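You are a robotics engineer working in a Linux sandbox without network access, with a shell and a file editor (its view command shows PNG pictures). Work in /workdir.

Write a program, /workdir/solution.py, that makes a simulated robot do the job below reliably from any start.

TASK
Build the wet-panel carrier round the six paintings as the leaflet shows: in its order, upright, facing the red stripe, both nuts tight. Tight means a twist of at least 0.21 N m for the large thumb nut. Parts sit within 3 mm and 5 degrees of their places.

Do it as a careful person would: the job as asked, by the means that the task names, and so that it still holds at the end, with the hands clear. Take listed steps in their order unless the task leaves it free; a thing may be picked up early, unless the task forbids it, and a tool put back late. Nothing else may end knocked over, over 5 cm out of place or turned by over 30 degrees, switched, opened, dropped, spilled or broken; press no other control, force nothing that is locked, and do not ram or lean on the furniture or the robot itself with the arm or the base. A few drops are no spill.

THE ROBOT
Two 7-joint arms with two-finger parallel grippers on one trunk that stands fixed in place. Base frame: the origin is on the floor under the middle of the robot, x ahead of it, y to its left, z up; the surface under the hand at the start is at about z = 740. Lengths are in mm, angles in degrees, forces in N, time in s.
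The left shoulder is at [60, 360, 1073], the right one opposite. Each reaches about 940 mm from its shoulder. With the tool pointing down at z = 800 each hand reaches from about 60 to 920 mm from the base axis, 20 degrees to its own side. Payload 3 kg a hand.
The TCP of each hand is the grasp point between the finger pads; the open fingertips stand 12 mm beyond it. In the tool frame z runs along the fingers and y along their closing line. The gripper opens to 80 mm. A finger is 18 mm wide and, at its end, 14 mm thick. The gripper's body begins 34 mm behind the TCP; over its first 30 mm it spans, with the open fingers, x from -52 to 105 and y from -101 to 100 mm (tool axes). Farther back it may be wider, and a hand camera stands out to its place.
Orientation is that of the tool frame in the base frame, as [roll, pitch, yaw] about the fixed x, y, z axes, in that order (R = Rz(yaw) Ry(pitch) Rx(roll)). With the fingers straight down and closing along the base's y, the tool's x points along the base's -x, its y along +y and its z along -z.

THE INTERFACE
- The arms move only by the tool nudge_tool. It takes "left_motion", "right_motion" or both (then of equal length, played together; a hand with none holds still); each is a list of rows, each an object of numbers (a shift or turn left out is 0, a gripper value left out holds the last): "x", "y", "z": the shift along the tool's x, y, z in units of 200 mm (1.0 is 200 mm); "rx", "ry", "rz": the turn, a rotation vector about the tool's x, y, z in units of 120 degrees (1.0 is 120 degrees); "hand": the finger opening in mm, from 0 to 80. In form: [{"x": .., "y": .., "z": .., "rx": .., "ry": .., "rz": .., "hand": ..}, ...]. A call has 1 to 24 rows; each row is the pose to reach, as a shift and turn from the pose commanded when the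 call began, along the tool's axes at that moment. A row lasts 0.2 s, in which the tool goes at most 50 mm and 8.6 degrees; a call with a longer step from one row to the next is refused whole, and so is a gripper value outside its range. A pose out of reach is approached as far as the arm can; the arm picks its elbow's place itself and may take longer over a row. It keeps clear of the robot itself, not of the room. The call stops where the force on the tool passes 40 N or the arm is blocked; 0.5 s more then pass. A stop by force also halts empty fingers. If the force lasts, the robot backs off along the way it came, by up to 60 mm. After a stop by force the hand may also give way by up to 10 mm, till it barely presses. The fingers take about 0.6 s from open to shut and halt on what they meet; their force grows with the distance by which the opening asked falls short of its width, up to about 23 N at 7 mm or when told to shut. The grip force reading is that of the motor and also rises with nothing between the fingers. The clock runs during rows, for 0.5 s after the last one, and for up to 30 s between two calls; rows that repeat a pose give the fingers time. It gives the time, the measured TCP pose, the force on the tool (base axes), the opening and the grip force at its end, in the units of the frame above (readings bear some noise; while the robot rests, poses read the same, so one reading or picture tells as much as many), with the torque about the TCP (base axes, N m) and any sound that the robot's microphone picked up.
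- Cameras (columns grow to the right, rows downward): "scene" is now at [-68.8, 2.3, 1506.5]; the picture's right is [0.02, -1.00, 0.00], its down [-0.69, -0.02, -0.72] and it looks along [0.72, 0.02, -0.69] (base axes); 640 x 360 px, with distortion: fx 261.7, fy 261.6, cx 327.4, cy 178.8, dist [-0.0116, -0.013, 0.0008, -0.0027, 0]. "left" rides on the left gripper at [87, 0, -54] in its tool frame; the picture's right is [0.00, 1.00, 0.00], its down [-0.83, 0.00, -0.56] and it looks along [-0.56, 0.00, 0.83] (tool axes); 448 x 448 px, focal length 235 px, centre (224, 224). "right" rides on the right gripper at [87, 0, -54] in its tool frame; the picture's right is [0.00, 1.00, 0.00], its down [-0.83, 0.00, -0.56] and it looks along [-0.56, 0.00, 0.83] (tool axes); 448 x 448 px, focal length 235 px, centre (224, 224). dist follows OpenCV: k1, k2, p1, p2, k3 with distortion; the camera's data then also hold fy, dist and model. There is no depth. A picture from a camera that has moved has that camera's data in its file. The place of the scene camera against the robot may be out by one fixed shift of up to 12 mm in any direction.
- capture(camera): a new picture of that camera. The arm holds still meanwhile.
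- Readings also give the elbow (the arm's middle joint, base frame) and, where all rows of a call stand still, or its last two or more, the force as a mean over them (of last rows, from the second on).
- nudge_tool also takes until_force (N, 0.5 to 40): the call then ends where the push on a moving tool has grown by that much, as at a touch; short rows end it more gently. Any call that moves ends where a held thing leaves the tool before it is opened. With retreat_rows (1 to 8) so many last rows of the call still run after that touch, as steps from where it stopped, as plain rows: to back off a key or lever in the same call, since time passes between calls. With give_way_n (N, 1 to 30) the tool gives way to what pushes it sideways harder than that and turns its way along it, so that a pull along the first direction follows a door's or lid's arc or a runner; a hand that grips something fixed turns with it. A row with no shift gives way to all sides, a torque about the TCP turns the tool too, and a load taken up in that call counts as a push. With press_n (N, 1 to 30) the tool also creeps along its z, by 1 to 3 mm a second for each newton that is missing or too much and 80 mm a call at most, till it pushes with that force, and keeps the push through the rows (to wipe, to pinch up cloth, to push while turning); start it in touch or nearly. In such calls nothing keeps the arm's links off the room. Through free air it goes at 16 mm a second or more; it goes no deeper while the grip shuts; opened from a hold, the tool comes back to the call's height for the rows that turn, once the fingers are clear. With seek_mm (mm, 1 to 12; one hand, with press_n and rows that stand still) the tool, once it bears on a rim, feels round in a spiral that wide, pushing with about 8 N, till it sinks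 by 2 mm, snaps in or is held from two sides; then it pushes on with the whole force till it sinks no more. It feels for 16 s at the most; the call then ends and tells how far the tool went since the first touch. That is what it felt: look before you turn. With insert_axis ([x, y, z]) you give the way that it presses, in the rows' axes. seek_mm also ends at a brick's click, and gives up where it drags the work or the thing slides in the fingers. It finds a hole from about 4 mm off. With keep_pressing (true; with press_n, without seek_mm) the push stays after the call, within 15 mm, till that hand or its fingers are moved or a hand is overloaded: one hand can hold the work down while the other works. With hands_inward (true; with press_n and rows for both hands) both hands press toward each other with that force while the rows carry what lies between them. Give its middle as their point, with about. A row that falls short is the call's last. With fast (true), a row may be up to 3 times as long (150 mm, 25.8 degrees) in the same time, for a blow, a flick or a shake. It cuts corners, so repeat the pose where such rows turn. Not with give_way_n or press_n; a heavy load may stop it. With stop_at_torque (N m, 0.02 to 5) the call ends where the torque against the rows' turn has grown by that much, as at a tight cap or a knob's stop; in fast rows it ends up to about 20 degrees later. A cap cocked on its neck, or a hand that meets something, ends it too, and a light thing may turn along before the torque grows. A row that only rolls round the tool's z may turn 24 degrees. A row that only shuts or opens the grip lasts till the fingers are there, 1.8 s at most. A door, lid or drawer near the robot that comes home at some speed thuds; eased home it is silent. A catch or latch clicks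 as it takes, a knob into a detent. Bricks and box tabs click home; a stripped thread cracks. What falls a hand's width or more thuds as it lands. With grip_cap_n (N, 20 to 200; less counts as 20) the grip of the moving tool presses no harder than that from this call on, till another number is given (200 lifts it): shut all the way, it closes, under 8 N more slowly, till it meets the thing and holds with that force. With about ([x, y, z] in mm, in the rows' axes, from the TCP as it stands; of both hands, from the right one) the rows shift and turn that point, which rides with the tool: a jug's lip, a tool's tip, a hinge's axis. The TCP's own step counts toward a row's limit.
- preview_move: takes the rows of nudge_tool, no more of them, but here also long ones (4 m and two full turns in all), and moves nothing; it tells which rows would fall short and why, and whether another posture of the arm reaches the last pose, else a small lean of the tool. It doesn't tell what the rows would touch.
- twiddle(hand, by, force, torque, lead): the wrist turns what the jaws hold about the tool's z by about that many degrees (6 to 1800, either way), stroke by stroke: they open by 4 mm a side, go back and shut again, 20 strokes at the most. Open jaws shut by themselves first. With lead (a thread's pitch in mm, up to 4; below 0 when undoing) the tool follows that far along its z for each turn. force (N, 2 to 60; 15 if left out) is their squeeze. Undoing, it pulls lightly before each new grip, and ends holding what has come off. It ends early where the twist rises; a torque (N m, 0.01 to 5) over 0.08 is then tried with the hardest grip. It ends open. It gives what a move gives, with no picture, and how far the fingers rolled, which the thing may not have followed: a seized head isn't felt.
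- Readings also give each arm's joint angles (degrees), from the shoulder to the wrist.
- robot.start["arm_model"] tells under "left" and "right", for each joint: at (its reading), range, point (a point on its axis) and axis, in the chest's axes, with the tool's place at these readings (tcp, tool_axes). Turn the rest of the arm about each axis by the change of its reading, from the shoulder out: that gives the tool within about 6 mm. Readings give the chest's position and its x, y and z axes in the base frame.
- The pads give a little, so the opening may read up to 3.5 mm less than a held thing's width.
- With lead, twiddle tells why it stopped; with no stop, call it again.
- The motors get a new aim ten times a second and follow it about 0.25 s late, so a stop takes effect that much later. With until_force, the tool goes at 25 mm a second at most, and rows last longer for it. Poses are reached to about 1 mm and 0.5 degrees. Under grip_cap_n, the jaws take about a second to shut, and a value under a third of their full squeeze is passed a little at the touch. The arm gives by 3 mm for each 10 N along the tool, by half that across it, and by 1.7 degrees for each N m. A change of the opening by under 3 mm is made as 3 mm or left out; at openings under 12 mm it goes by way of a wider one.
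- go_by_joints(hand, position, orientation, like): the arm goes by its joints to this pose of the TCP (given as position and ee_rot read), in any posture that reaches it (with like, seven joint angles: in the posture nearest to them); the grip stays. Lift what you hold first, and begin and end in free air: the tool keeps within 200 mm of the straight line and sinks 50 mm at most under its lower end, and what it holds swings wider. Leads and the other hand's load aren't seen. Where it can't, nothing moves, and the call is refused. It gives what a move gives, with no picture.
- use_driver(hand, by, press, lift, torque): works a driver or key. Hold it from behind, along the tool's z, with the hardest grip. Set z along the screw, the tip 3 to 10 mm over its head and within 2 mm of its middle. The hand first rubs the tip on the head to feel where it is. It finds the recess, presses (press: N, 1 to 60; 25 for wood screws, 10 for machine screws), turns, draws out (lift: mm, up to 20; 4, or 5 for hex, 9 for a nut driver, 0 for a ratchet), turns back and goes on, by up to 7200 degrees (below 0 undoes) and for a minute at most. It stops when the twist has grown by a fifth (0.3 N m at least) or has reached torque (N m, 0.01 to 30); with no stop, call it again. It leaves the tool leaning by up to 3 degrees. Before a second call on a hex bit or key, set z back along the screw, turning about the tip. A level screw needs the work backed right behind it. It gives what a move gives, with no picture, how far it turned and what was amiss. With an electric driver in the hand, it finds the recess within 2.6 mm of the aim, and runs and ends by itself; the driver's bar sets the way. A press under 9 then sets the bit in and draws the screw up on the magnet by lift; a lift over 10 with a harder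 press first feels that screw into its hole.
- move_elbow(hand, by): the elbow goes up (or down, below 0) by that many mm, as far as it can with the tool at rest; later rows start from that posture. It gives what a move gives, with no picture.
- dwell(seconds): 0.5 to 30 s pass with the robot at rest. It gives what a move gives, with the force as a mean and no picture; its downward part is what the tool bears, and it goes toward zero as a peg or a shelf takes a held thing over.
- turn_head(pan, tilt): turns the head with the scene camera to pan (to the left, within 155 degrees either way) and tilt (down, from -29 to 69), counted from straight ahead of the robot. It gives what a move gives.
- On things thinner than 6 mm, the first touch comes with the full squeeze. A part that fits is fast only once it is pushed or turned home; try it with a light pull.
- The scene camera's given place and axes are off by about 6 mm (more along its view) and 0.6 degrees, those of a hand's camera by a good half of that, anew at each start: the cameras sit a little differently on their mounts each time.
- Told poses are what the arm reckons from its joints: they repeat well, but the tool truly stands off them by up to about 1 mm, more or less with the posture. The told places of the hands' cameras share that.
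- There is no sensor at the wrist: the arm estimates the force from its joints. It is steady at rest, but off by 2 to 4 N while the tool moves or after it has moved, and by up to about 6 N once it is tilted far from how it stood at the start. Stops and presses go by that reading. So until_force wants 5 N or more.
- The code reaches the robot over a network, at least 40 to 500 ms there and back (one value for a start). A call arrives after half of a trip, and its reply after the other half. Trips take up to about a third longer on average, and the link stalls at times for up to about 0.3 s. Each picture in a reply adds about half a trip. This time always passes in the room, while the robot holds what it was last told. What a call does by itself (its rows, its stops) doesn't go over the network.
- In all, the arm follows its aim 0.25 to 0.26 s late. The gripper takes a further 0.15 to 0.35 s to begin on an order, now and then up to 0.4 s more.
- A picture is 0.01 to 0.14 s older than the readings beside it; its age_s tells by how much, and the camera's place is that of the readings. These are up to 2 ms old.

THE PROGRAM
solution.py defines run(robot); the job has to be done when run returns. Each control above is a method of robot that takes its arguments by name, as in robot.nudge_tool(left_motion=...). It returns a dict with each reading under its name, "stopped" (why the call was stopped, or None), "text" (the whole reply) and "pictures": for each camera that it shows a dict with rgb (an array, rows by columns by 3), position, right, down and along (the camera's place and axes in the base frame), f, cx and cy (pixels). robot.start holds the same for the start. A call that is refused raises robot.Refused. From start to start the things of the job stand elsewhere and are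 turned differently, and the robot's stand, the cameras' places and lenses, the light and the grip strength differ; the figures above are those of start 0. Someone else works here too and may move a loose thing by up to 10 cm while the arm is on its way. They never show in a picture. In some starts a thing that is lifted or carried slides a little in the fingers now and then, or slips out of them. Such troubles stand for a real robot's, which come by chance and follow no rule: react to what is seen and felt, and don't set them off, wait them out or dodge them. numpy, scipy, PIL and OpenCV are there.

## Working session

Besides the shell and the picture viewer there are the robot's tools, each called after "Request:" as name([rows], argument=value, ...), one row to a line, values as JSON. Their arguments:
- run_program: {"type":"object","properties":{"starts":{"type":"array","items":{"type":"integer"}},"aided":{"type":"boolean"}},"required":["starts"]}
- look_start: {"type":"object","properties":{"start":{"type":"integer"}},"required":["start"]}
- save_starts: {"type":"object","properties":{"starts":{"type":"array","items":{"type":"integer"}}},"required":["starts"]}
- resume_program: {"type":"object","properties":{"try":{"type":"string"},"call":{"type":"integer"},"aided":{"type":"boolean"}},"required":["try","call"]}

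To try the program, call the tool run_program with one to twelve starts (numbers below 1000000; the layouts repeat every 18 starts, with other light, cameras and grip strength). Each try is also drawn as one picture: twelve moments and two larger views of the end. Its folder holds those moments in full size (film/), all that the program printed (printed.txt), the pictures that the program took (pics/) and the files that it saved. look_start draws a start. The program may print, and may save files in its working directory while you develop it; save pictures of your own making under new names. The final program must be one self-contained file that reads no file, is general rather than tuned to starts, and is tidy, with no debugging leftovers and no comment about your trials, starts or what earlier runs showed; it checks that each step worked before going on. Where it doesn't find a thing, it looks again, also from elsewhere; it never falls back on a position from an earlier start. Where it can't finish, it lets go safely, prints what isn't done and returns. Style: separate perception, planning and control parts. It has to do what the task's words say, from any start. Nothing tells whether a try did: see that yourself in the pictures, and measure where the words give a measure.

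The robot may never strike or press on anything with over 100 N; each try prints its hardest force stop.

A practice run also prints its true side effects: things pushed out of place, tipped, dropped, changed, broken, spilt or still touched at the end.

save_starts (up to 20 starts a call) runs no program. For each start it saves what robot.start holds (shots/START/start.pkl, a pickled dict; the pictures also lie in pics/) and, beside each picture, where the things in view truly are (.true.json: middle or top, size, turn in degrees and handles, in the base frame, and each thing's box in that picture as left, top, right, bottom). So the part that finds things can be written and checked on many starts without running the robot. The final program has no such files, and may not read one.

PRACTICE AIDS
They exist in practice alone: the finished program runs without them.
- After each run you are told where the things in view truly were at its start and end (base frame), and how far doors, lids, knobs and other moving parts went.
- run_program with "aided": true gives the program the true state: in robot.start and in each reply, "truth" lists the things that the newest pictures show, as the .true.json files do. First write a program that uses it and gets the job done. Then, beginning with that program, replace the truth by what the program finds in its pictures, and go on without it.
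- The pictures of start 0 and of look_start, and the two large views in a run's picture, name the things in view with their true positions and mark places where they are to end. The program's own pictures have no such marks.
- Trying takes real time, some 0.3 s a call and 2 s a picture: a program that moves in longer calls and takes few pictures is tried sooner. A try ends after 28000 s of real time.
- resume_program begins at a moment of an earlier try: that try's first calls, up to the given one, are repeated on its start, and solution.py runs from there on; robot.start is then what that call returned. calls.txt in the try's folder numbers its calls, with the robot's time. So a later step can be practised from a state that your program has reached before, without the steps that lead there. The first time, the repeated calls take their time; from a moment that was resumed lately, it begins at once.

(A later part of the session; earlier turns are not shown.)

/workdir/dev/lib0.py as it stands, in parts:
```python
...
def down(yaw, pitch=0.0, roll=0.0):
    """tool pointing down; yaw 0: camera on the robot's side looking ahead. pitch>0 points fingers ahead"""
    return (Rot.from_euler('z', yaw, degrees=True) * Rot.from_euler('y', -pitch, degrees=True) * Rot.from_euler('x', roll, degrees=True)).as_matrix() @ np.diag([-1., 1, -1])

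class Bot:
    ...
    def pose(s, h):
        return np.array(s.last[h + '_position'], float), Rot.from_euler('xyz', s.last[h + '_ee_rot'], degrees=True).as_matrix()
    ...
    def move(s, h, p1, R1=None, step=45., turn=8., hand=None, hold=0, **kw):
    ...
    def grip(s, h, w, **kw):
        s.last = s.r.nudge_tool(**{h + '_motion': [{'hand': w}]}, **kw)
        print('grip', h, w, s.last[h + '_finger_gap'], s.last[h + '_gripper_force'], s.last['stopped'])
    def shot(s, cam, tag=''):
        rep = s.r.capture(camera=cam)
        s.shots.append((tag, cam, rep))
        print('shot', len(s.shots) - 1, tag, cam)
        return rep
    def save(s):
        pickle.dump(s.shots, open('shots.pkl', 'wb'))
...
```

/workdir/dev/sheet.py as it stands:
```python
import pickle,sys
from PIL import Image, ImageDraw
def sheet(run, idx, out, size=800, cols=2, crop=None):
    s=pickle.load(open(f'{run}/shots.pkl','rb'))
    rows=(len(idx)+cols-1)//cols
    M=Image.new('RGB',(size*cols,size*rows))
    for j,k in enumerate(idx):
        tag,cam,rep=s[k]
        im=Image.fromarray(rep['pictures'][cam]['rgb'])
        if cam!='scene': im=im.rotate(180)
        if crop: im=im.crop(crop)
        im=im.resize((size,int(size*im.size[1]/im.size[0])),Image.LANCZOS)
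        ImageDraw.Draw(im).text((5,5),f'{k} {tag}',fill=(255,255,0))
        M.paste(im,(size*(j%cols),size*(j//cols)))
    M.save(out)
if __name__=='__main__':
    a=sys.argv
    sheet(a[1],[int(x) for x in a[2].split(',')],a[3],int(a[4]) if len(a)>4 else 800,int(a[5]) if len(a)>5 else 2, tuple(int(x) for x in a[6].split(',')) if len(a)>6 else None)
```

View /workdir/tmp/a.png

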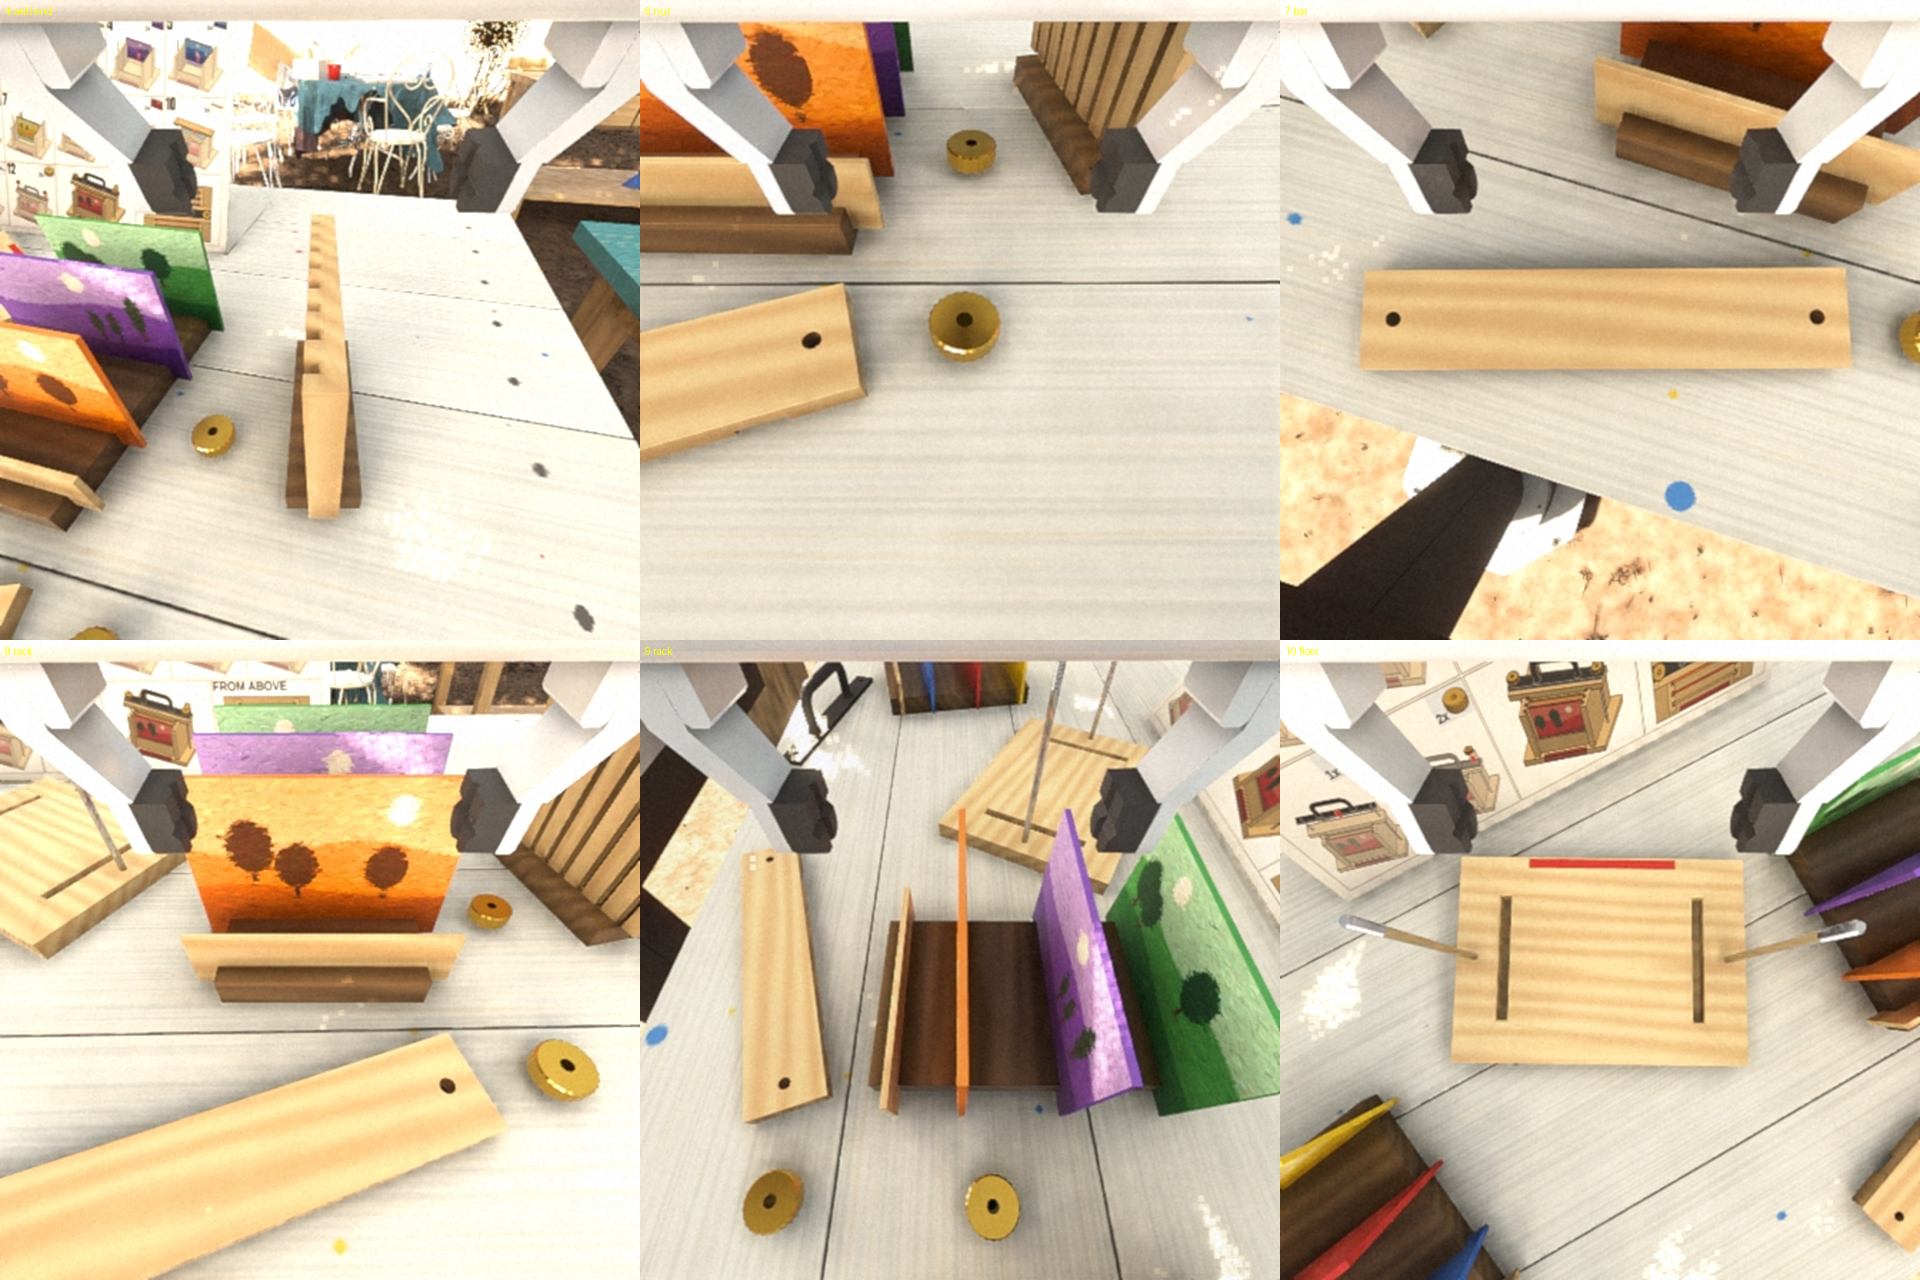

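View /workdir/tmp/b.png

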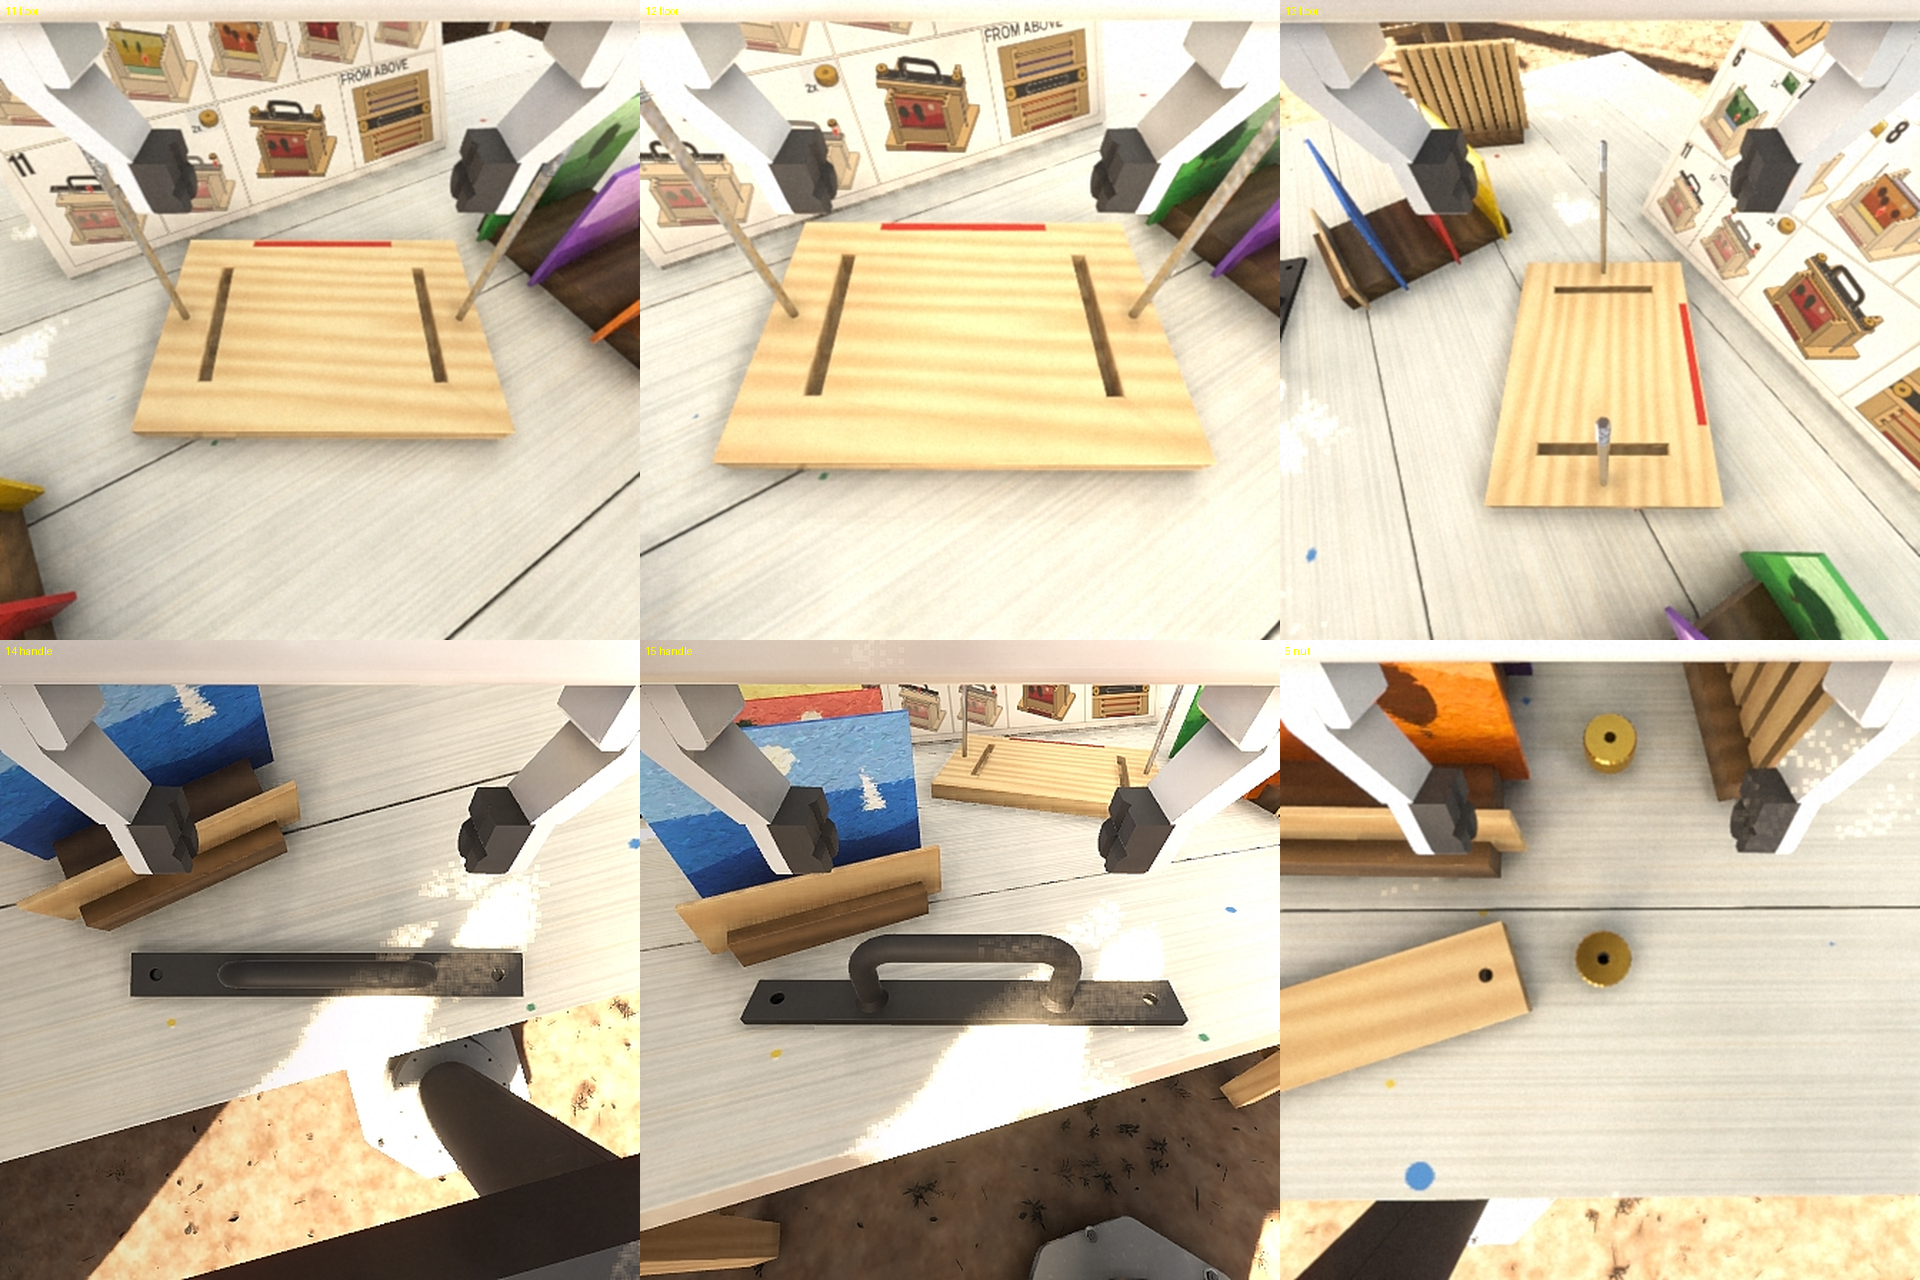

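```bash
cd /workdir; cat > dev/e1.py <<'E'
def run(robot):
    b = Bot(robot)
    T = robot.start['truth']
    def get(n, key): return sorted([t for t in T if t['name'] == n], key=key)[0]
    def rd(tag):
        p, R = b.pose('left'); print(tag, p, np.round(np.degrees(Rot.from_matrix(R @ down(0).T).as_rotvec()), 2), b.last['left_contact_force'], b.last['left_moment'], b.last['t'])
    b.move('right', [450, -500, 1100], down(0))
    b.move('left', [600, 150, 1000], down(0))
    for i in range(3):
        b.last = robot.dwell(seconds=0.5); rd('dwell')
    for d in [0.3, 0.3, 0.3, -0.3, -0.3, -0.3, 1, -1, -1]:
        b.last = robot.nudge_tool(left_motion=[{'y': d / 200}]); rd('y %.1f' % d)
    for d in [0.2, 0.2, 0.2, -0.2, -0.2, -0.2]:
        b.last = robot.nudge_tool(left_motion=[{'rz': d / 120}]); rd('rz %.1f' % d)
    for d in [0.2, 0.2, -0.2, -0.2]:
        b.last = robot.nudge_tool(left_motion=[{'rx': d / 120}]); rd('rx %.1f' % d)
    for d in [3, 3, 3, 3, 10, 10, -10, -10]:
        b.last = robot.nudge_tool(left_motion=[{'z': d / 200}]); rd('z %.1f' % d)
    for w in [60, 40, 20, 10, 4, 0, 80]:
        b.grip('left', w); b.shot('left', 'gap %d' % w)
    F = get('carrier floor', lambda t: 0); c = np.array(F['centre']); yaw = np.radians(F['yaw'])
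    u = np.array([np.cos(yaw), np.sin(yaw), 0])
    rod = c + u * 102; rod[2] = 960
    b.move('left', rod, down(0), hand=50); b.shot('left', 'rod')
    b.move('left', rod - [0, 0, 90], down(0), step=15, hand=50); b.shot('left', 'rod')
    b.grip('left', 0)
    b.last = robot.dwell(seconds=0.5); rd('dwell')
    b.move('left', rod - [0, 0, 90] + [-40, 30, 0], down(0), step=4); r = b.shot('left', 'rod')
    b.last = robot.dwell(seconds=0.5); rd('dwell')
    b.move('left', rod - [0, 0, 90] + [-80, 70, 0], down(0), step=4); r = b.shot('left', 'rod')
    print([t for t in r['truth'] if 'floor' in t['name']])
    b.move('left', rod - [0, 0, 60] + [-80, 70, 0], down(0), step=4); r = b.shot('left', 'rod lift')
    b.last = robot.dwell(seconds=0.5); rd('dwell')
    print([t for t in r['truth'] if 'floor' in t['name']])
    b.move('left', rod - [0, 0, 90] + [-80, 70, 0], down(0), step=4)
    b.grip('left', 50)
    b.move('left', rod + [-80, 70, 40], down(0))
    b.save()
E
cat dev/lib0.py dev/e1.py > solution.py
```

```text
(no output)
```

Request:
run_program(starts=[0], aided=true)

```text
start 0: the program ran to its end; ended at 65 s after 63 calls; force stops 0; side effects: none; picture: runs/007_start0/film.png
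truly, at the start (base frame, mm): carrier floor middle [806.0, 86.0, 816.0], turned 127.0 degrees; grooved end wall middle [729.0, 466.0, 805.0], turned -104.0 degrees; plywood guard middle [673.0, 336.0, 763.0], turned -91.0 degrees; grooved end wall middle [711.0, -326.0, 805.0], turned 100.0 degrees; plywood guard middle [729.0, -160.0, 763.0], turned -104.0 degrees; landscape painting middle [826.0, -184.0, 795.0], turned -104.0 degrees; landscape painting middle [713.0, 335.0, 795.0], turned -91.0 degrees; landscape painting middle [884.0, -199.0, 795.0], turned -104.0 degrees; landscape painting middle [833.0, 334.0, 795.0], turned -91.0 degrees; landscape painting middle [767.0, -170.0, 795.0], turned -104.0 degrees; landscape painting middle [773.0, 335.0, 795.0], turned -91.0 degrees; clamping bar middle [611.0, 39.0, 746.0], turned 90.0 degrees; carrying handle middle [596.0, 371.0, 767.0], turned 81.0 degrees; large thumb nut middle [584.0, -196.0, 747.0], turned 55.0 degrees; large thumb nut middle [599.0, -294.0, 747.0], turned -66.0 degrees; mortised block middle [711.0, -326.0, 748.0], turned -80.0 degrees
truly, at the end (base frame, mm): carrier floor middle [722.0, 156.0, 822.0], turned 124.0 degrees; grooved end wall middle [729.0, 466.0, 805.0], turned -104.0 degrees; plywood guard middle [671.0, 369.0, 763.0], turned -98.0 degrees; grooved end wall middle [711.0, -326.0, 805.0], turned 100.0 degrees; plywood guard middle [729.0, -160.0, 763.0], turned -104.0 degrees; landscape painting middle [826.0, -184.0, 795.0], turned -104.0 degrees; landscape painting middle [709.0, 368.0, 795.0], turned -99.0 degrees; landscape painting middle [884.0, -199.0, 795.0], turned -104.0 degrees; landscape painting middle [829.0, 347.0, 795.0], turned -99.0 degrees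; landscape painting middle [767.0, -170.0, 795.0], turned -104.0 degrees; landscape painting middle [770.0, 356.0, 795.0], turned -98.0 degrees; clamping bar middle [604.0, 37.0, 746.0], turned 94.0 degrees; carrying handle middle [596.0, 371.0, 767.0], turned 81.0 degrees; large thumb nut middle [584.0, -196.0, 747.0], turned 55.0 degrees; large thumb nut middle [599.0, -294.0, 747.0], turned -66.0 degrees; slotted drying block middle [750.0, 359.0, 750.0], turned -99.0 degrees
 [-1.2, 0.3, 1.7] [0.02, -0.25, -0.1] 28.4
z 10.0 [600.1 148.7 978.1] [-0.   0.  -0.1] [-1.1, 0.8, 1.1] [-0.04, -0.24, -0.08] 29.1
z 10.0 [600.2 148.8 967.7] [-0.   0.  -0.1] [-1.2, 1.5, 1.9] [0.01, -0.23, -0.09] 29.9
z -10.0 [600.  148.8 978.2] [-0.   0.  -0.1] [-0.8, 0.8, 0.6] [0.02, -0.1, -0.08] 30.6
z -10.0 [600.2 149.  987.5] [-0.   0.  -0.1] [-0.8, 0.5, -0.3] [0.02, -0.11, -0.15] 31.4
grip left 60 60.0 0.1 None
shot 0 gap 60 left
grip left 40 40.0 0.1 None
shot 1 gap 40 left
grip left 20 20.0 0.0 None
shot 2 gap 20 left
grip left 10 10.0 0.0 None
shot 3 gap 10 left
grip left 4 4.0 0.1 None
shot 4 gap 4 left
grip left 0 0.0 18.4 None
shot 5 gap 0 left
grip left 80 79.8 0.0 None
shot 6 gap 80 left
move left [744.6 167.5 960. ] -> [745.3 168.5 960.5] rot err 0.22 F [-1.6, -0.5, 2.1] gap 49.8 q [-9.5, 39.9, 33.1, 83.5, -22.9, 63.6, 27.8] None [] t 41.4
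shot 7 rod left
move left [744.6 167.5 870. ] -> [744.2 167.1 869.3] rot err 0.10 F [-2.0, 0.6, 2.4] gap 49.8 q [-8.4, 46.8, 30.8, 86.0, -27.2, 54.9, 30.2] None [] t 43.4
shot 8 rod left
grip left 0 5.6 23.1 None
dwell [744.1 167.  869.1] [-0.  -0.   0.3] [-2.1, 0.7, 2.4] [-0.02, -0.11, -0.05] 45.9
move left [704.6 197.5 870. ] -> [704.7 197.7 870.7] rot err 0.41 F [-1.1, 0.5, 0.0] gap 5.5 q [-13.6, 39.2, 31.7, 99.2, -26.1, 49.4, 29.6] None [] t 49.8
shot 9 rod left
dwell [704.7 197.9 870.6] [ 0.1  0.2 -0.2] [-0.9, 1.0, -0.3] [0.12, 0.03, -0.18] 51.0
move left [664.6 237.5 870. ] -> [665.2 237.  869.6] rot err 0.41 F [0.1, -1.0, 0.1] gap 5.5 q [-20.5, 32.3, 33.7, 111.7, -25.8, 43.2, 28.3] None [] t 54.5
shot 10 rod left
[{'name': 'carrier floor', 'centre': [731.0, 158.0, 817.0], 'size': [232.0, 166.0, 153.0], 'yaw': 129.0, 'tilt': 0, 'foot_top_z': [740.0, 893.0]}]
move left [664.6 237.5 900. ] -> [664.  237.8 900.3] rot err 0.22 F [-0.2, 0.0, -3.9] gap 5.8 q [-22.0, 29.0, 35.6, 111.7, -22.7, 46.3, 26.2] None [] t 57.5
shot 11 rod lift left
dwell [664.  237.9 900.2] [-0.1 -0.   0.1] [-0.1, 0.1, -4.0] [0.3, 0.13, -0.11] 58.7
[{'name': 'carrier floor', 'centre': [716.0, 155.0, 839.0], 'size': [232.0, 166.0, 153.0], 'yaw': 124.0, 'tilt': 7, 'foot_top_z': [746.0, 932.0]}]
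move left [664.6 237.5 870. ] -> [665.9 239.  876.4] rot err 1.42 F [-4.1, 5.7, 12.2] gap 5.8 q [-21.3, 31.6, 34.1, 112.0, -23.8, 42.8, 26.6] None [] t 60.8
grip left 50 50.4 0.0 None
move left [ 664.6  237.5 1000. ] -> [664.3 231.2 992.6] rot err 1.77 F [-1.8, 1.9, -0.5] gap 50.4 q [-21.8, 20.8, 37.6, 107.3, -16.5, 58.1, 22.8] None [] t 64.6
```

```bash
cd /workdir; head -32 runs/007_start0/printed.txt | cut -c1-170;  python3 dev/sheet.py runs/007_start0 0,2,4,8,10,11 tmp/a.png 560 3
```

```text
move right [ 450 -500 1100] -> [ 451.  -499.1 1099.9] rot err 0.14 F [-0.2, 1.6, -1.1] gap 80.0 q [-2.9, -25.4, -15.1, 139.5, -7.1, 65.3, -13.5] None [] t 3.1
move left [ 600  150 1000] -> [ 600.   151.1 1000.9] rot err 0.10 F [-0.5, 0.6, 1.2] gap 80.0 q [-18.7, 12.6, 41.6, 117.0, -10.3, 54.0, 28.2] None [] t 7.0
dwell [ 600.   151.2 1000.7] [-0.   0.  -0.1] [-0.5, 0.6, 1.2] [-0.01, -0.15, 0.0] 8.1
dwell [ 600.   151.2 1000.8] [-0.   0.  -0.1] [-0.5, 0.6, 1.2] [0.0, -0.15, 0.0] 9.1
dwell [ 600.   151.2 1000.8] [-0.   0.  -0.1] [-0.6, 0.6, 1.2] [0.0, -0.16, 0.0] 10.2
y 0.3 [599.8 150.1 999.6] [-0.   0.  -0.1] [-1.0, 0.7, 1.8] [0.0, -0.19, 0.01] 11.7
y 0.3 [599.9 150.1 999.7] [-0.   0.  -0.1] [-1.0, 0.6, 1.8] [0.0, -0.19, 0.01] 12.4
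y 0.3 [599.8 151.2 999.8] [-0.   0.  -0.1] [-0.6, 0.4, 1.7] [0.04, -0.21, 0.02] 13.2
y -0.3 [599.8 151.2 999.8] [-0.   0.  -0.1] [-0.6, 0.4, 1.7] [0.04, -0.2, 0.02] 13.9
y -0.3 [600.1 150.2 999.7] [-0.   0.  -0.1] [-0.4, 0.8, 1.4] [0.03, -0.15, -0.01] 14.7
y -0.3 [600.1 150.2 999.7] [-0.   0.  -0.1] [-0.4, 0.8, 1.4] [0.03, -0.16, -0.01] 15.4
y 1.0 [600.1 151.1 999.7] [-0.   0.  -0.1] [-0.4, 0.3, 1.3] [0.08, -0.18, 0.03] 16.2
y -1.0 [600.2 150.2 999.5] [-0.   0.  -0.1] [-0.4, 0.3, 1.4] [0.11, -0.12, 0.0] 17.0
y -1.0 [600.  149.1 999.7] [-0.   0.  -0.1] [-0.3, 0.7, 1.2] [0.07, -0.12, 0.01] 17.7
rz 0.2 [600.  149.1 999.7] [-0.   0.  -0.1] [-0.3, 0.7, 1.2] [0.07, -0.11, 0.01] 18.5
rz 0.2 [600.  149.1 999.8] [-0.   0.  -0.1] [-0.3, 0.7, 1.2] [0.07, -0.12, 0.01] 19.2
rz 0.2 [600.  149.2 999.8] [ 0.  -0.  -0.6] [-0.4, 0.9, 1.3] [0.08, -0.14, 0.03] 20.0
rz -0.2 [600.  149.1 999.7] [ 0.  -0.  -0.6] [-0.3, 1.0, 1.3] [0.08, -0.14, 0.02] 20.7
rz -0.2 [600.  149.1 999.7] [ 0.  -0.  -0.1] [-0.4, 0.8, 1.2] [0.09, -0.14, 0.01] 21.5
rz -0.2 [600.  149.1 999.8] [ 0.  -0.  -0.1] [-0.4, 0.8, 1.3] [0.09, -0.13, 0.02] 22.3
rx 0.2 [600.  149.1 999.7] [ 0.  -0.  -0.1] [-0.4, 0.8, 1.3] [0.09, -0.15, 0.01] 23.1
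rx 0.2 [600.  149.2 999.7] [-0.5  0.  -0.1] [-0.4, 0.6, 1.4] [0.1, -0.14, 0.02] 23.8
rx -0.2 [600.  149.2 999.8] [-0.5  0.  -0.1] [-0.5, 0.7, 1.4] [0.09, -0.15, 0.02] 24.6
rx -0.2 [600.  149.1 999.7] [-0.   0.  -0.1] [-0.8, 0.5, 1.2] [0.07, -0.16, -0.01] 25.3
z 3.0 [600.2 149.1 997.1] [-0.   0.  -0.1] [-0.5, 0.1, 1.4] [0.11, -0.15, -0.01] 26.1
z 3.0 [600.1 149.3 993.9] [-0.   0.  -0.1] [-1.1, 0.2, 1.9] [0.13, -0.27, -0.04] 26.9
z 3.0 [600.2 149.1 991.4] [-0.   0.  -0.1] [-1.1, 0.4, 1.2] [0.02, -0.29, -0.09] 27.6
z 3.0 [600.  149.  987.7] [-0.   0.  -0.1] [-1.2, 0.3, 1.7] [0.02, -0.25, -0.1] 28.4
z 10.0 [600.1 148.7 978.1] [-0.   0.  -0.1] [-1.1, 0.8, 1.1] [-0.04, -0.24, -0.08] 29.1
z 10.0 [600.2 148.8 967.7] [-0.   0.  -0.1] [-1.2, 1.5, 1.9] [0.01, -0.23, -0.09] 29.9
z -10.0 [600.  148.8 978.2] [-0.   0.  -0.1] [-0.8, 0.8, 0.6] [0.02, -0.1, -0.08] 30.6
z -10.0 [600.2 149.  987.5] [-0.   0.  -0.1] [-0.8, 0.5, -0.3] [0.02, -0.11, -0.15] 31.4
```

View /workdir/tmp/a.png

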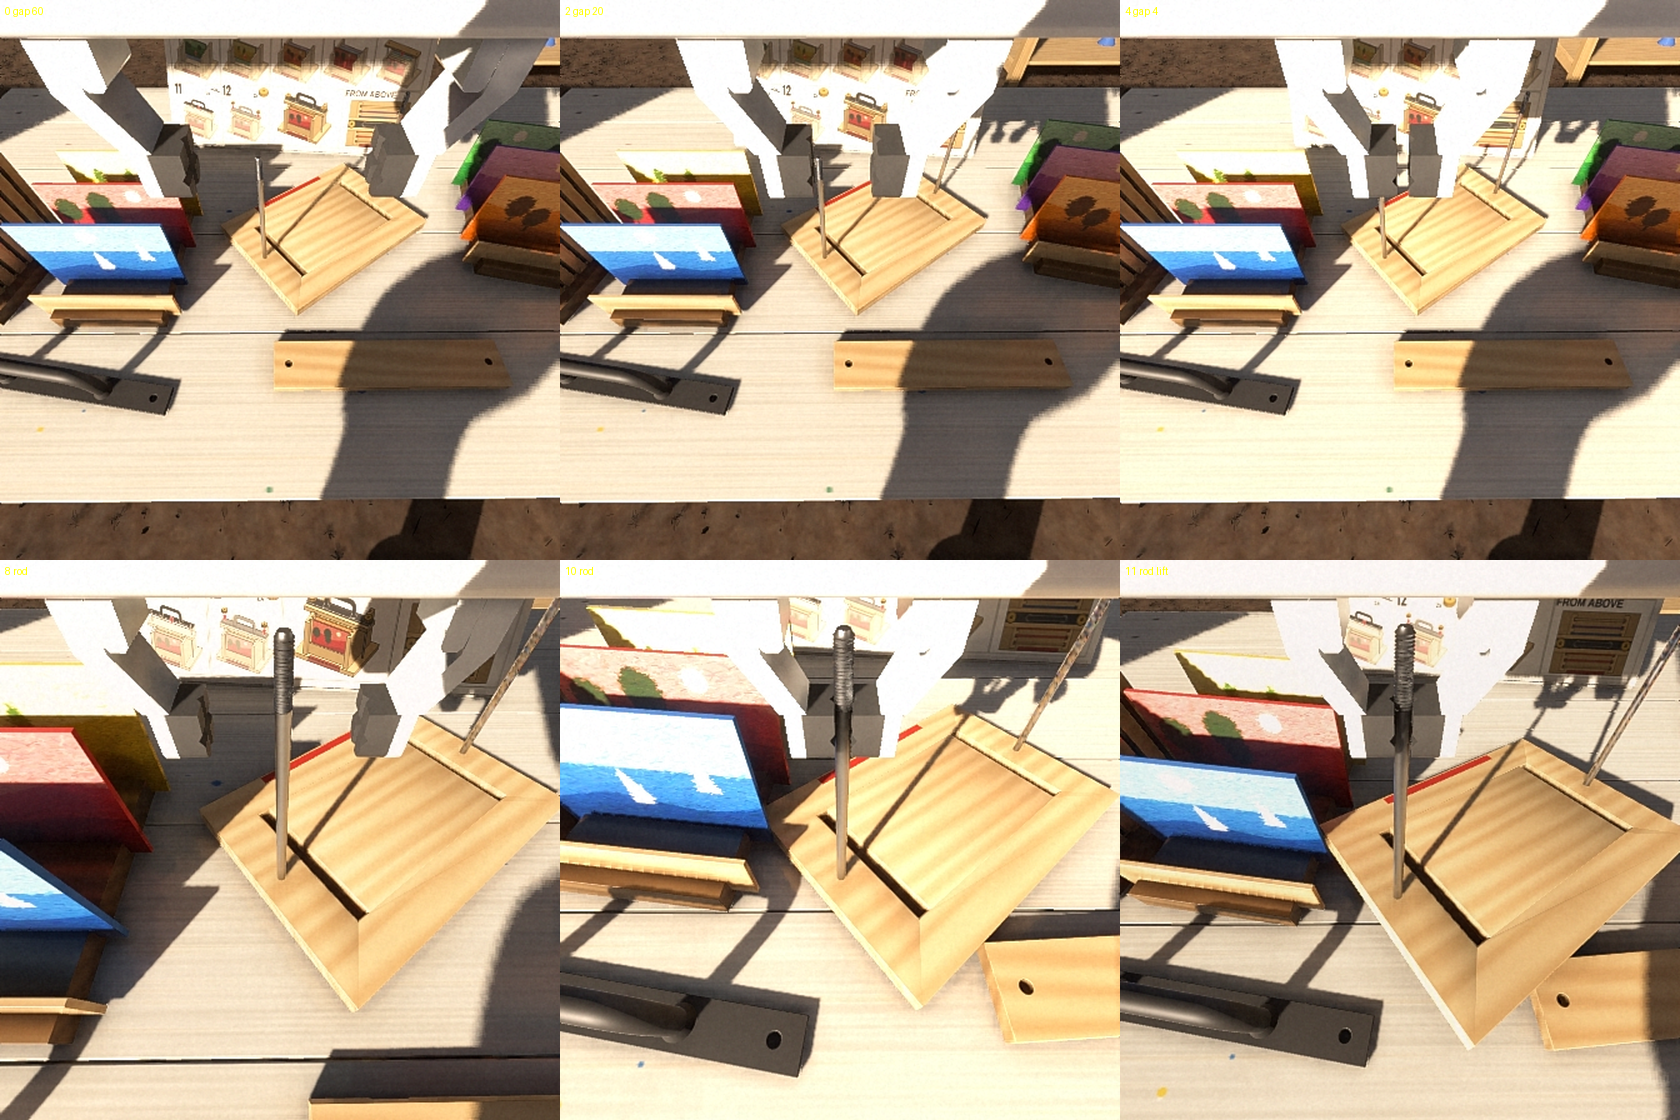

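```bash
cd /workdir; cat > dev/e1.py <<'E'
def run(robot):
    b = Bot(robot)
    rng = np.random.default_rng(0)
    b.move('right', [450, -500, 1100], down(0))
    b.move('left', [600.3, 150.4, 1000.2], down(33.3))
    b.last = robot.nudge_tool(left_motion=[{'y': 0.}] * 3)
    log = []
    def go(rows, **kw):
        b.last = robot.nudge_tool(left_motion=rows, **kw)
        log.append((rows, kw, b.last['left_position'], b.last['left_ee_rot'], b.last['left_joint angles']))
    go([{'y': 0.}])
    for i in range(30): go([{'y': 0.2 / 200}])
    for i in range(20): go([{'y': -0.2 / 200}])
    for i in range(15): go([{'z': 0.3 / 200}])
    for i in range(15): go([{'rx': 0.1 / 120}])
    for i in range(15): go([{'rx': -0.1 / 120}])
    for i in range(40):
        d = rng.uniform(-4, 4, 3) / 200
        go([dict(x=d[0], y=d[1], z=d[2])])
    for i in range(20):
        d = rng.uniform(-4, 4, 3) / 200
        go([dict(x=d[0], y=d[1], z=d[2])] * 4)
    for i in range(20):
        d = rng.uniform(-2, 2, 3) / 200
        go([dict(x=d[0], y=d[1], z=d[2])], until_force=10)
    pickle.dump(log, open('log.pkl', 'wb'))
E
cat dev/lib0.py dev/e1.py > solution.py
```

```text
(no output)
```

Request:
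run_program(starts=[3])

```text
start 3: the program ran to its end; ended at 155 s after 179 calls; force stops 0; side effects: none; picture: runs/008_start3/film.png
truly, at the start (base frame, mm): carrier floor middle [631.0, 11.0, 816.0], turned 9.0 degrees; grooved end wall middle [589.0, 406.0, 805.0], turned -77.0 degrees; plywood guard middle [553.0, 224.0, 763.0], turned -81.0 degrees; grooved end wall middle [513.0, -439.0, 805.0], turned 66.0 degrees; plywood guard middle [567.0, -238.0, 763.0], turned -81.0 degrees; landscape painting middle [666.0, -222.0, 795.0], turned -81.0 degrees; landscape painting middle [593.0, 230.0, 795.0], turned -81.0 degrees; landscape painting middle [725.0, -213.0, 795.0], turned -81.0 degrees; landscape painting middle [712.0, 248.0, 795.0], turned -81.0 degrees; landscape painting middle [607.0, -232.0, 795.0], turned -81.0 degrees; landscape painting middle [652.0, 239.0, 795.0], turned -81.0 degrees; clamping bar middle [433.0, -4.0, 746.0], turned -92.0 degrees; carrying handle middle [471.0, 300.0, 767.0], turned 88.0 degrees; large thumb nut middle [508.0, -143.0, 747.0], turned 0.0 degrees; large thumb nut middle [629.0, -510.0, 747.0], turned 38.0 degrees; slotted drying block middle [633.0, 236.0, 750.0], turned -81.0 degrees
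truly, at the end (base frame, mm): carrier floor middle [631.0, 11.0, 816.0], turned 9.0 degrees; grooved end wall middle [589.0, 406.0, 805.0], turned -77.0 degrees; plywood guard middle [553.0, 224.0, 763.0], turned -81.0 degrees; grooved end wall middle [513.0, -439.0, 805.0], turned 66.0 degrees; plywood guard middle [567.0, -238.0, 763.0], turned -81.0 degrees; landscape painting middle [666.0, -222.0, 795.0], turned -81.0 degrees; landscape painting middle [593.0, 230.0, 795.0], turned -81.0 degrees; landscape painting middle [725.0, -213.0, 795.0], turned -81.0 degrees; landscape painting middle [712.0, 248.0, 795.0], turned -81.0 degrees; landscape painting middle [607.0, -232.0, 795.0], turned -81.0 degrees; landscape painting middle [652.0, 239.0, 795.0], turned -81.0 degrees; clamping bar middle [433.0, -4.0, 746.0], turned -92.0 degrees; carrying handle middle [471.0, 300.0, 767.0], turned 88.0 degrees; large thumb nut middle [508.0, -143.0, 747.0], turned 0.0 degrees; large thumb nut middle [629.0, -510.0, 747.0], turned 38.0 degrees; slotted drying block middle [633.0, 236.0, 750.0], turned -81.0 degrees
move right [ 450 -500 1100] -> [ 449.  -500.1 1099.8] rot err 0.10 F [-0.6, 1.4, -0.2] gap 80.0 q [-4.5, -25.5, -13.8, 139.7, -6.4, 65.3, -14.3] None [] t 2.1
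move left [ 600.3  150.4 1000.2] -> [600.5 150.7 999.7] rot err 0.22 F [-2.8, 1.6, -1.3] gap 80.0 q [11.9, 9.9, 9.6, 117.0, -2.0, 53.3, 56.0] None [] t 3.7
```

```bash
cd /workdir; python3 - <<'E'
import pickle,numpy as np
from scipy.spatial.transform import Rotation as Rot
np.set_printoptions(precision=2,suppress=True,linewidth=200)
L=pickle.load(open('runs/008_start3/log.pkl','rb'))
p0=np.array(L[0][2]);R0=Rot.from_euler('xyz',L[0][3],degrees=True)
c=np.zeros(3);cr=np.zeros(3)
C=[];M=[];MB=[];RR=[]
for rows,kw,p,e,q in L:
    r=rows[-1]; c=c+np.array([r.get(k,0) for k in 'xyz'])*200; cr=cr+np.array([r.get('r'+k,0) for k in 'xyz'])*120
    C.append(np.r_[c,cr]); M.append(np.r_[R0.inv().apply(np.array(p)-p0), np.degrees((R0.inv()*Rot.from_euler('xyz',e,degrees=True)).as_rotvec())]); MB.append(p); RR.append(e)
C=np.array(C);M=np.array(M);MB=np.array(MB)
import matplotlib; matplotlib.use('Agg')
E
python3 - <<'E'
import pickle,numpy as np
from scipy.spatial.transform import Rotation as Rot
np.set_printoptions(precision=1,suppress=True,linewidth=220)
L=pickle.load(open('/workdir/runs/008_start3/log.pkl','rb'))
p0=np.array(L[0][2]);R0=Rot.from_euler('xyz',L[0][3],degrees=True)
c=np.zeros(3);cr=np.zeros(3)
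C=[];M=[];MB=[];RR=[]
for rows,kw,p,e,q in L:
    r=rows[-1]; c=c+np.array([r.get(k,0) for k in 'xyz'])*200; cr=cr+np.array([r.get('r'+k,0) for k in 'xyz'])*120
    C.append(np.r_[c,cr]); M.append(np.r_[R0.inv().apply(np.array(p)-p0), np.degrees((R0.inv()*Rot.from_euler('xyz',e,degrees=True)).as_rotvec())]); MB.append(p); RR.append(e)
C=np.array(C);M=np.array(M);MB=np.array(MB);RR=np.array(RR)
print('tool y',M[:51,1]);print('tool x',M[:51,0]);print('base x',MB[:51,0]-600);print('base y',MB[:51,1]-150)
print('z',M[51:66,2]); print('rx',M[66:96,3]);print('ry',M[66:96,4]);print('rz',M[66:96,5])
for a,b_ in((96,136),(136,156),(156,176)):
    e=M[a:b_]-C[a:b_]; print('err mean',e.mean(0).round(2).tolist(),'std',e.std(0).round(2).tolist(),'max',abs(e-e.mean(0)).max(0).round(2).tolist())
    print(' base frac',(MB[a:a+14].T+.5)%1-.5)
    print(' tool frac',(M[a:a+14,:3].T+.5)%1-.5)
E
```

```text
tool y [0.  0.  0.  0.  0.  0.9 0.6 0.6 0.6 1.7 1.7 1.9 2.  2.  2.  3.  2.8 2.8 3.4 3.4 3.4 3.4 4.  4.  4.8 4.7 4.7 4.7 4.7 4.7 5.7 5.6 5.6 5.6 5.6 4.8 5.  5.  4.1 4.2 3.7 3.6 3.6 3.6 3.6 2.2 2.3 2.2 2.2 2.2 1.3]
tool x [ 0.   0.   0.   0.   0.   0.   0.3  0.3  0.3 -0.4 -0.4  0.3  0.3  0.3  0.3  0.3  0.6  0.6 -0.3 -0.3 -0.3 -0.3  0.7  0.6 -0.   0.   0.   0.   0.   0.   0.1  0.3  0.3  0.3  0.3  0.1  0.1  0.1  0.8  0.7 -0.2 -0.1 -0.1
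 -0.1 -0.1 -0.   0.  -0.  -0.  -0.   0.6]
base x [ 0.3  0.3  0.3  0.3  0.3 -0.2 -0.3 -0.3 -0.3 -0.3 -0.3 -1.  -1.  -1.  -1.  -1.6 -1.7 -1.7 -1.3 -1.3 -1.3 -1.3 -2.5 -2.4 -2.3 -2.3 -2.3 -2.3 -2.3 -2.3 -2.9 -3.  -3.  -3.  -3.  -2.4 -2.5 -2.5 -2.6 -2.6 -1.5 -1.6 -1.6
 -1.6 -1.6 -0.9 -1.  -0.9 -0.9 -0.9 -0.9]
base y [1.1 1.1 1.1 1.1 1.1 1.8 1.4 1.4 1.4 2.7 2.7 2.5 2.6 2.6 2.6 3.4 3.1 3.1 4.1 4.1 4.1 4.1 4.1 4.1 5.1 5.  5.  5.  5.  5.  5.8 5.6 5.6 5.6 5.6 5.1 5.2 5.2 4.1 4.2 4.3 4.2 4.2 4.2 4.2 3.  3.  3.  3.  3.  1.9]
z [-0.5  0.3  0.2  0.2  0.2  1.2  1.1  1.1  2.5  2.4  2.4  3.2  3.2  3.2  3.2]
rx [0.  0.  0.  0.  0.  0.5 0.5 0.5 0.5 0.9 0.9 0.9 1.2 1.2 1.2 1.2 1.2 1.2 1.2 0.9 0.9 0.9 0.5 0.5 0.5 0.5 0.5 0.5 0.  0. ]
ry [ 0.   0.   0.   0.   0.  -0.1 -0.1 -0.1 -0.1  0.2  0.2  0.2 -0.2 -0.2 -0.2 -0.2 -0.2 -0.2 -0.2  0.2  0.2  0.2 -0.1 -0.1 -0.1 -0.1 -0.1 -0.1  0.   0. ]
rz [ 0.  0.  0.  0.  0.  0.  0.  0.  0. -0. -0. -0.  0.  0.  0.  0.  0.  0.  0. -0. -0. -0.  0.  0.  0.  0.  0.  0.  0.  0.]
err mean [0.3, -0.25, -0.61, 0.04, -0.0, -0.01] std [0.28, 0.27, 0.29, 0.05, 0.0, 0.03] max [0.73, 0.68, 0.62, 0.06, 0.0, 0.09]
 base frac [[ 0.1  0.3 -0.4  0.  -0.2 -0.1  0.3  0.4 -0.3  0.  -0.3  0.1 -0.4 -0.3]
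 [ 0.4  0.1 -0.1  0.  -0.1 -0.2  0.1 -0.2 -0.4  0.1  0.4 -0.1  0.   0.3]
 [-0.1  0.1 -0.2 -0.3  0.2  0.4  0.1 -0.1  0.3 -0.1  0.3  0.3  0.   0.2]]
 tool frac [[ 0.4 -0.5 -0.  -0.2 -0.3  0.5  0.2 -0.1  0.3 -0.3 -0.3  0.3  0.4 -0.4]
 [ 0.1 -0.   0.4  0.  -0.2  0.1 -0.5 -0.4  0.5  0.1  0.4 -0.2  0.4  0.4]
 [-0.4  0.4 -0.3 -0.2  0.3  0.1  0.4 -0.4  0.2 -0.4  0.2  0.2  0.5  0.3]]
err mean [0.45, -0.42, -1.08, 0.0, 0.0, -0.0] std [0.27, 0.23, 0.28, 0.02, 0.0, 0.0] max [0.48, 0.49, 0.71, 0.09, 0.0, 0.0]
 base frac [[-0.5  0.2 -0.4 -0.2  0.4  0.2  0.4 -0.5 -0.4 -0.1  0.  -0.2 -0.4 -0.4]
 [-0.3 -0.5 -0.5  0.4  0.1  0.3 -0.2 -0.3 -0.5 -0.1  0.2 -0.3 -0.4 -0.5]
 [-0.2  0.2 -0.1 -0.2 -0.1 -0.2  0.2  0.1 -0.1  0.1 -0.4  0.1  0.1  0.2]]
 tool frac [[ 0.3  0.3 -0.1 -0.2 -0.5  0.3  0.  -0.4 -0.2  0.1 -0.2 -0.5 -0.2 -0.2]
 [-0.1 -0.5  0.  -0.   0.2 -0.3  0.1 -0.2 -0.4  0.2 -0.4  0.   0.3  0.4]
 [-0.4  0.2 -0.4 -0.3 -0.4 -0.4  0.2  0.3 -0.5  0.3 -0.2  0.3  0.3  0.3]]
err mean [0.72, -0.28, -1.04, 0.02, 0.0, -0.0] std [0.34, 0.23, 0.28, 0.04, 0.0, 0.0] max [0.58, 0.47, 0.61, 0.08, 0.0, 0.0]
 base frac [[-0.2 -0.2 -0.2 -0.2  0.  -0.2 -0.2 -0.1  0.   0.2  0.  -0.1  0.  -0.3]
 [-0.4 -0.5 -0.5 -0.5  0.3  0.4  0.2 -0.5  0.3 -0.4 -0.3 -0.4 -0.3 -0.2]
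 [-0.1 -0.5 -0.5 -0.4  0.4 -0.5 -0.4 -0.5  0.4 -0.4  0.2  0.1  0.   0.1]]
 tool frac [[-0.3 -0.4 -0.5  0.1 -0.3  0.1  0.4 -0.2 -0.3 -0.1 -0.2  0.1  0.3  0.2]
 [ 0.1 -0.5  0.2  0.4 -0.3 -0.3 -0.2  0.3 -0.4  0.  -0.1  0.2 -0.   0.3]
 [-0.5 -0.1 -0.1 -0.2  0.  -0.1 -0.2 -0.1  0.  -0.2  0.2  0.3  0.4  0.3]]Traceback (most recent call last):
  File "<stdin>", line 12, in <module>
ModuleNotFoundError: No module named 'matplotlib'
```

```bash
cd /workdir; cat > dev/e1.py <<'E'
def run(robot):
    b = Bot(robot)
    rec = []
    def shot(cam, tag):
        r = b.shot(cam, tag); r['readings'] = {k: v for k, v in b.last.items() if k not in ('pictures', 'truth', 'text')}
    for h, s in (('left', 1), ('right', -1)):
        p, R = b.pose(h); b.move(h, [p[0], p[1], max(p[2], 1080)])
        b.move(h, [330, 620 * s, 1100], down(0))
    b.last = robot.turn_head(pan=0, tilt=45)
    shot('scene', 'scene')
    for h, s in (('left', 1), ('right', -1)):
        for x, y, z, yaw, pitch in ((480, 520, 1100, -10, -10), (620, 420, 1100, 0, -20), (600, 330, 1080, -70, -10), (620, 130, 1100, -30, -20), (470, 130, 1100, 0, -10), (600, 130, 1080, 60, -10)):
            b.move(h, [x, y * s + 50, z], down(yaw * s, pitch)); shot(h, 'survey')
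        b.move(h, [330, 620 * s, 1100], down(0))
    b.save()
E
cat dev/lib0.py dev/e1.py > solution.py
```

```text
(no output)
```

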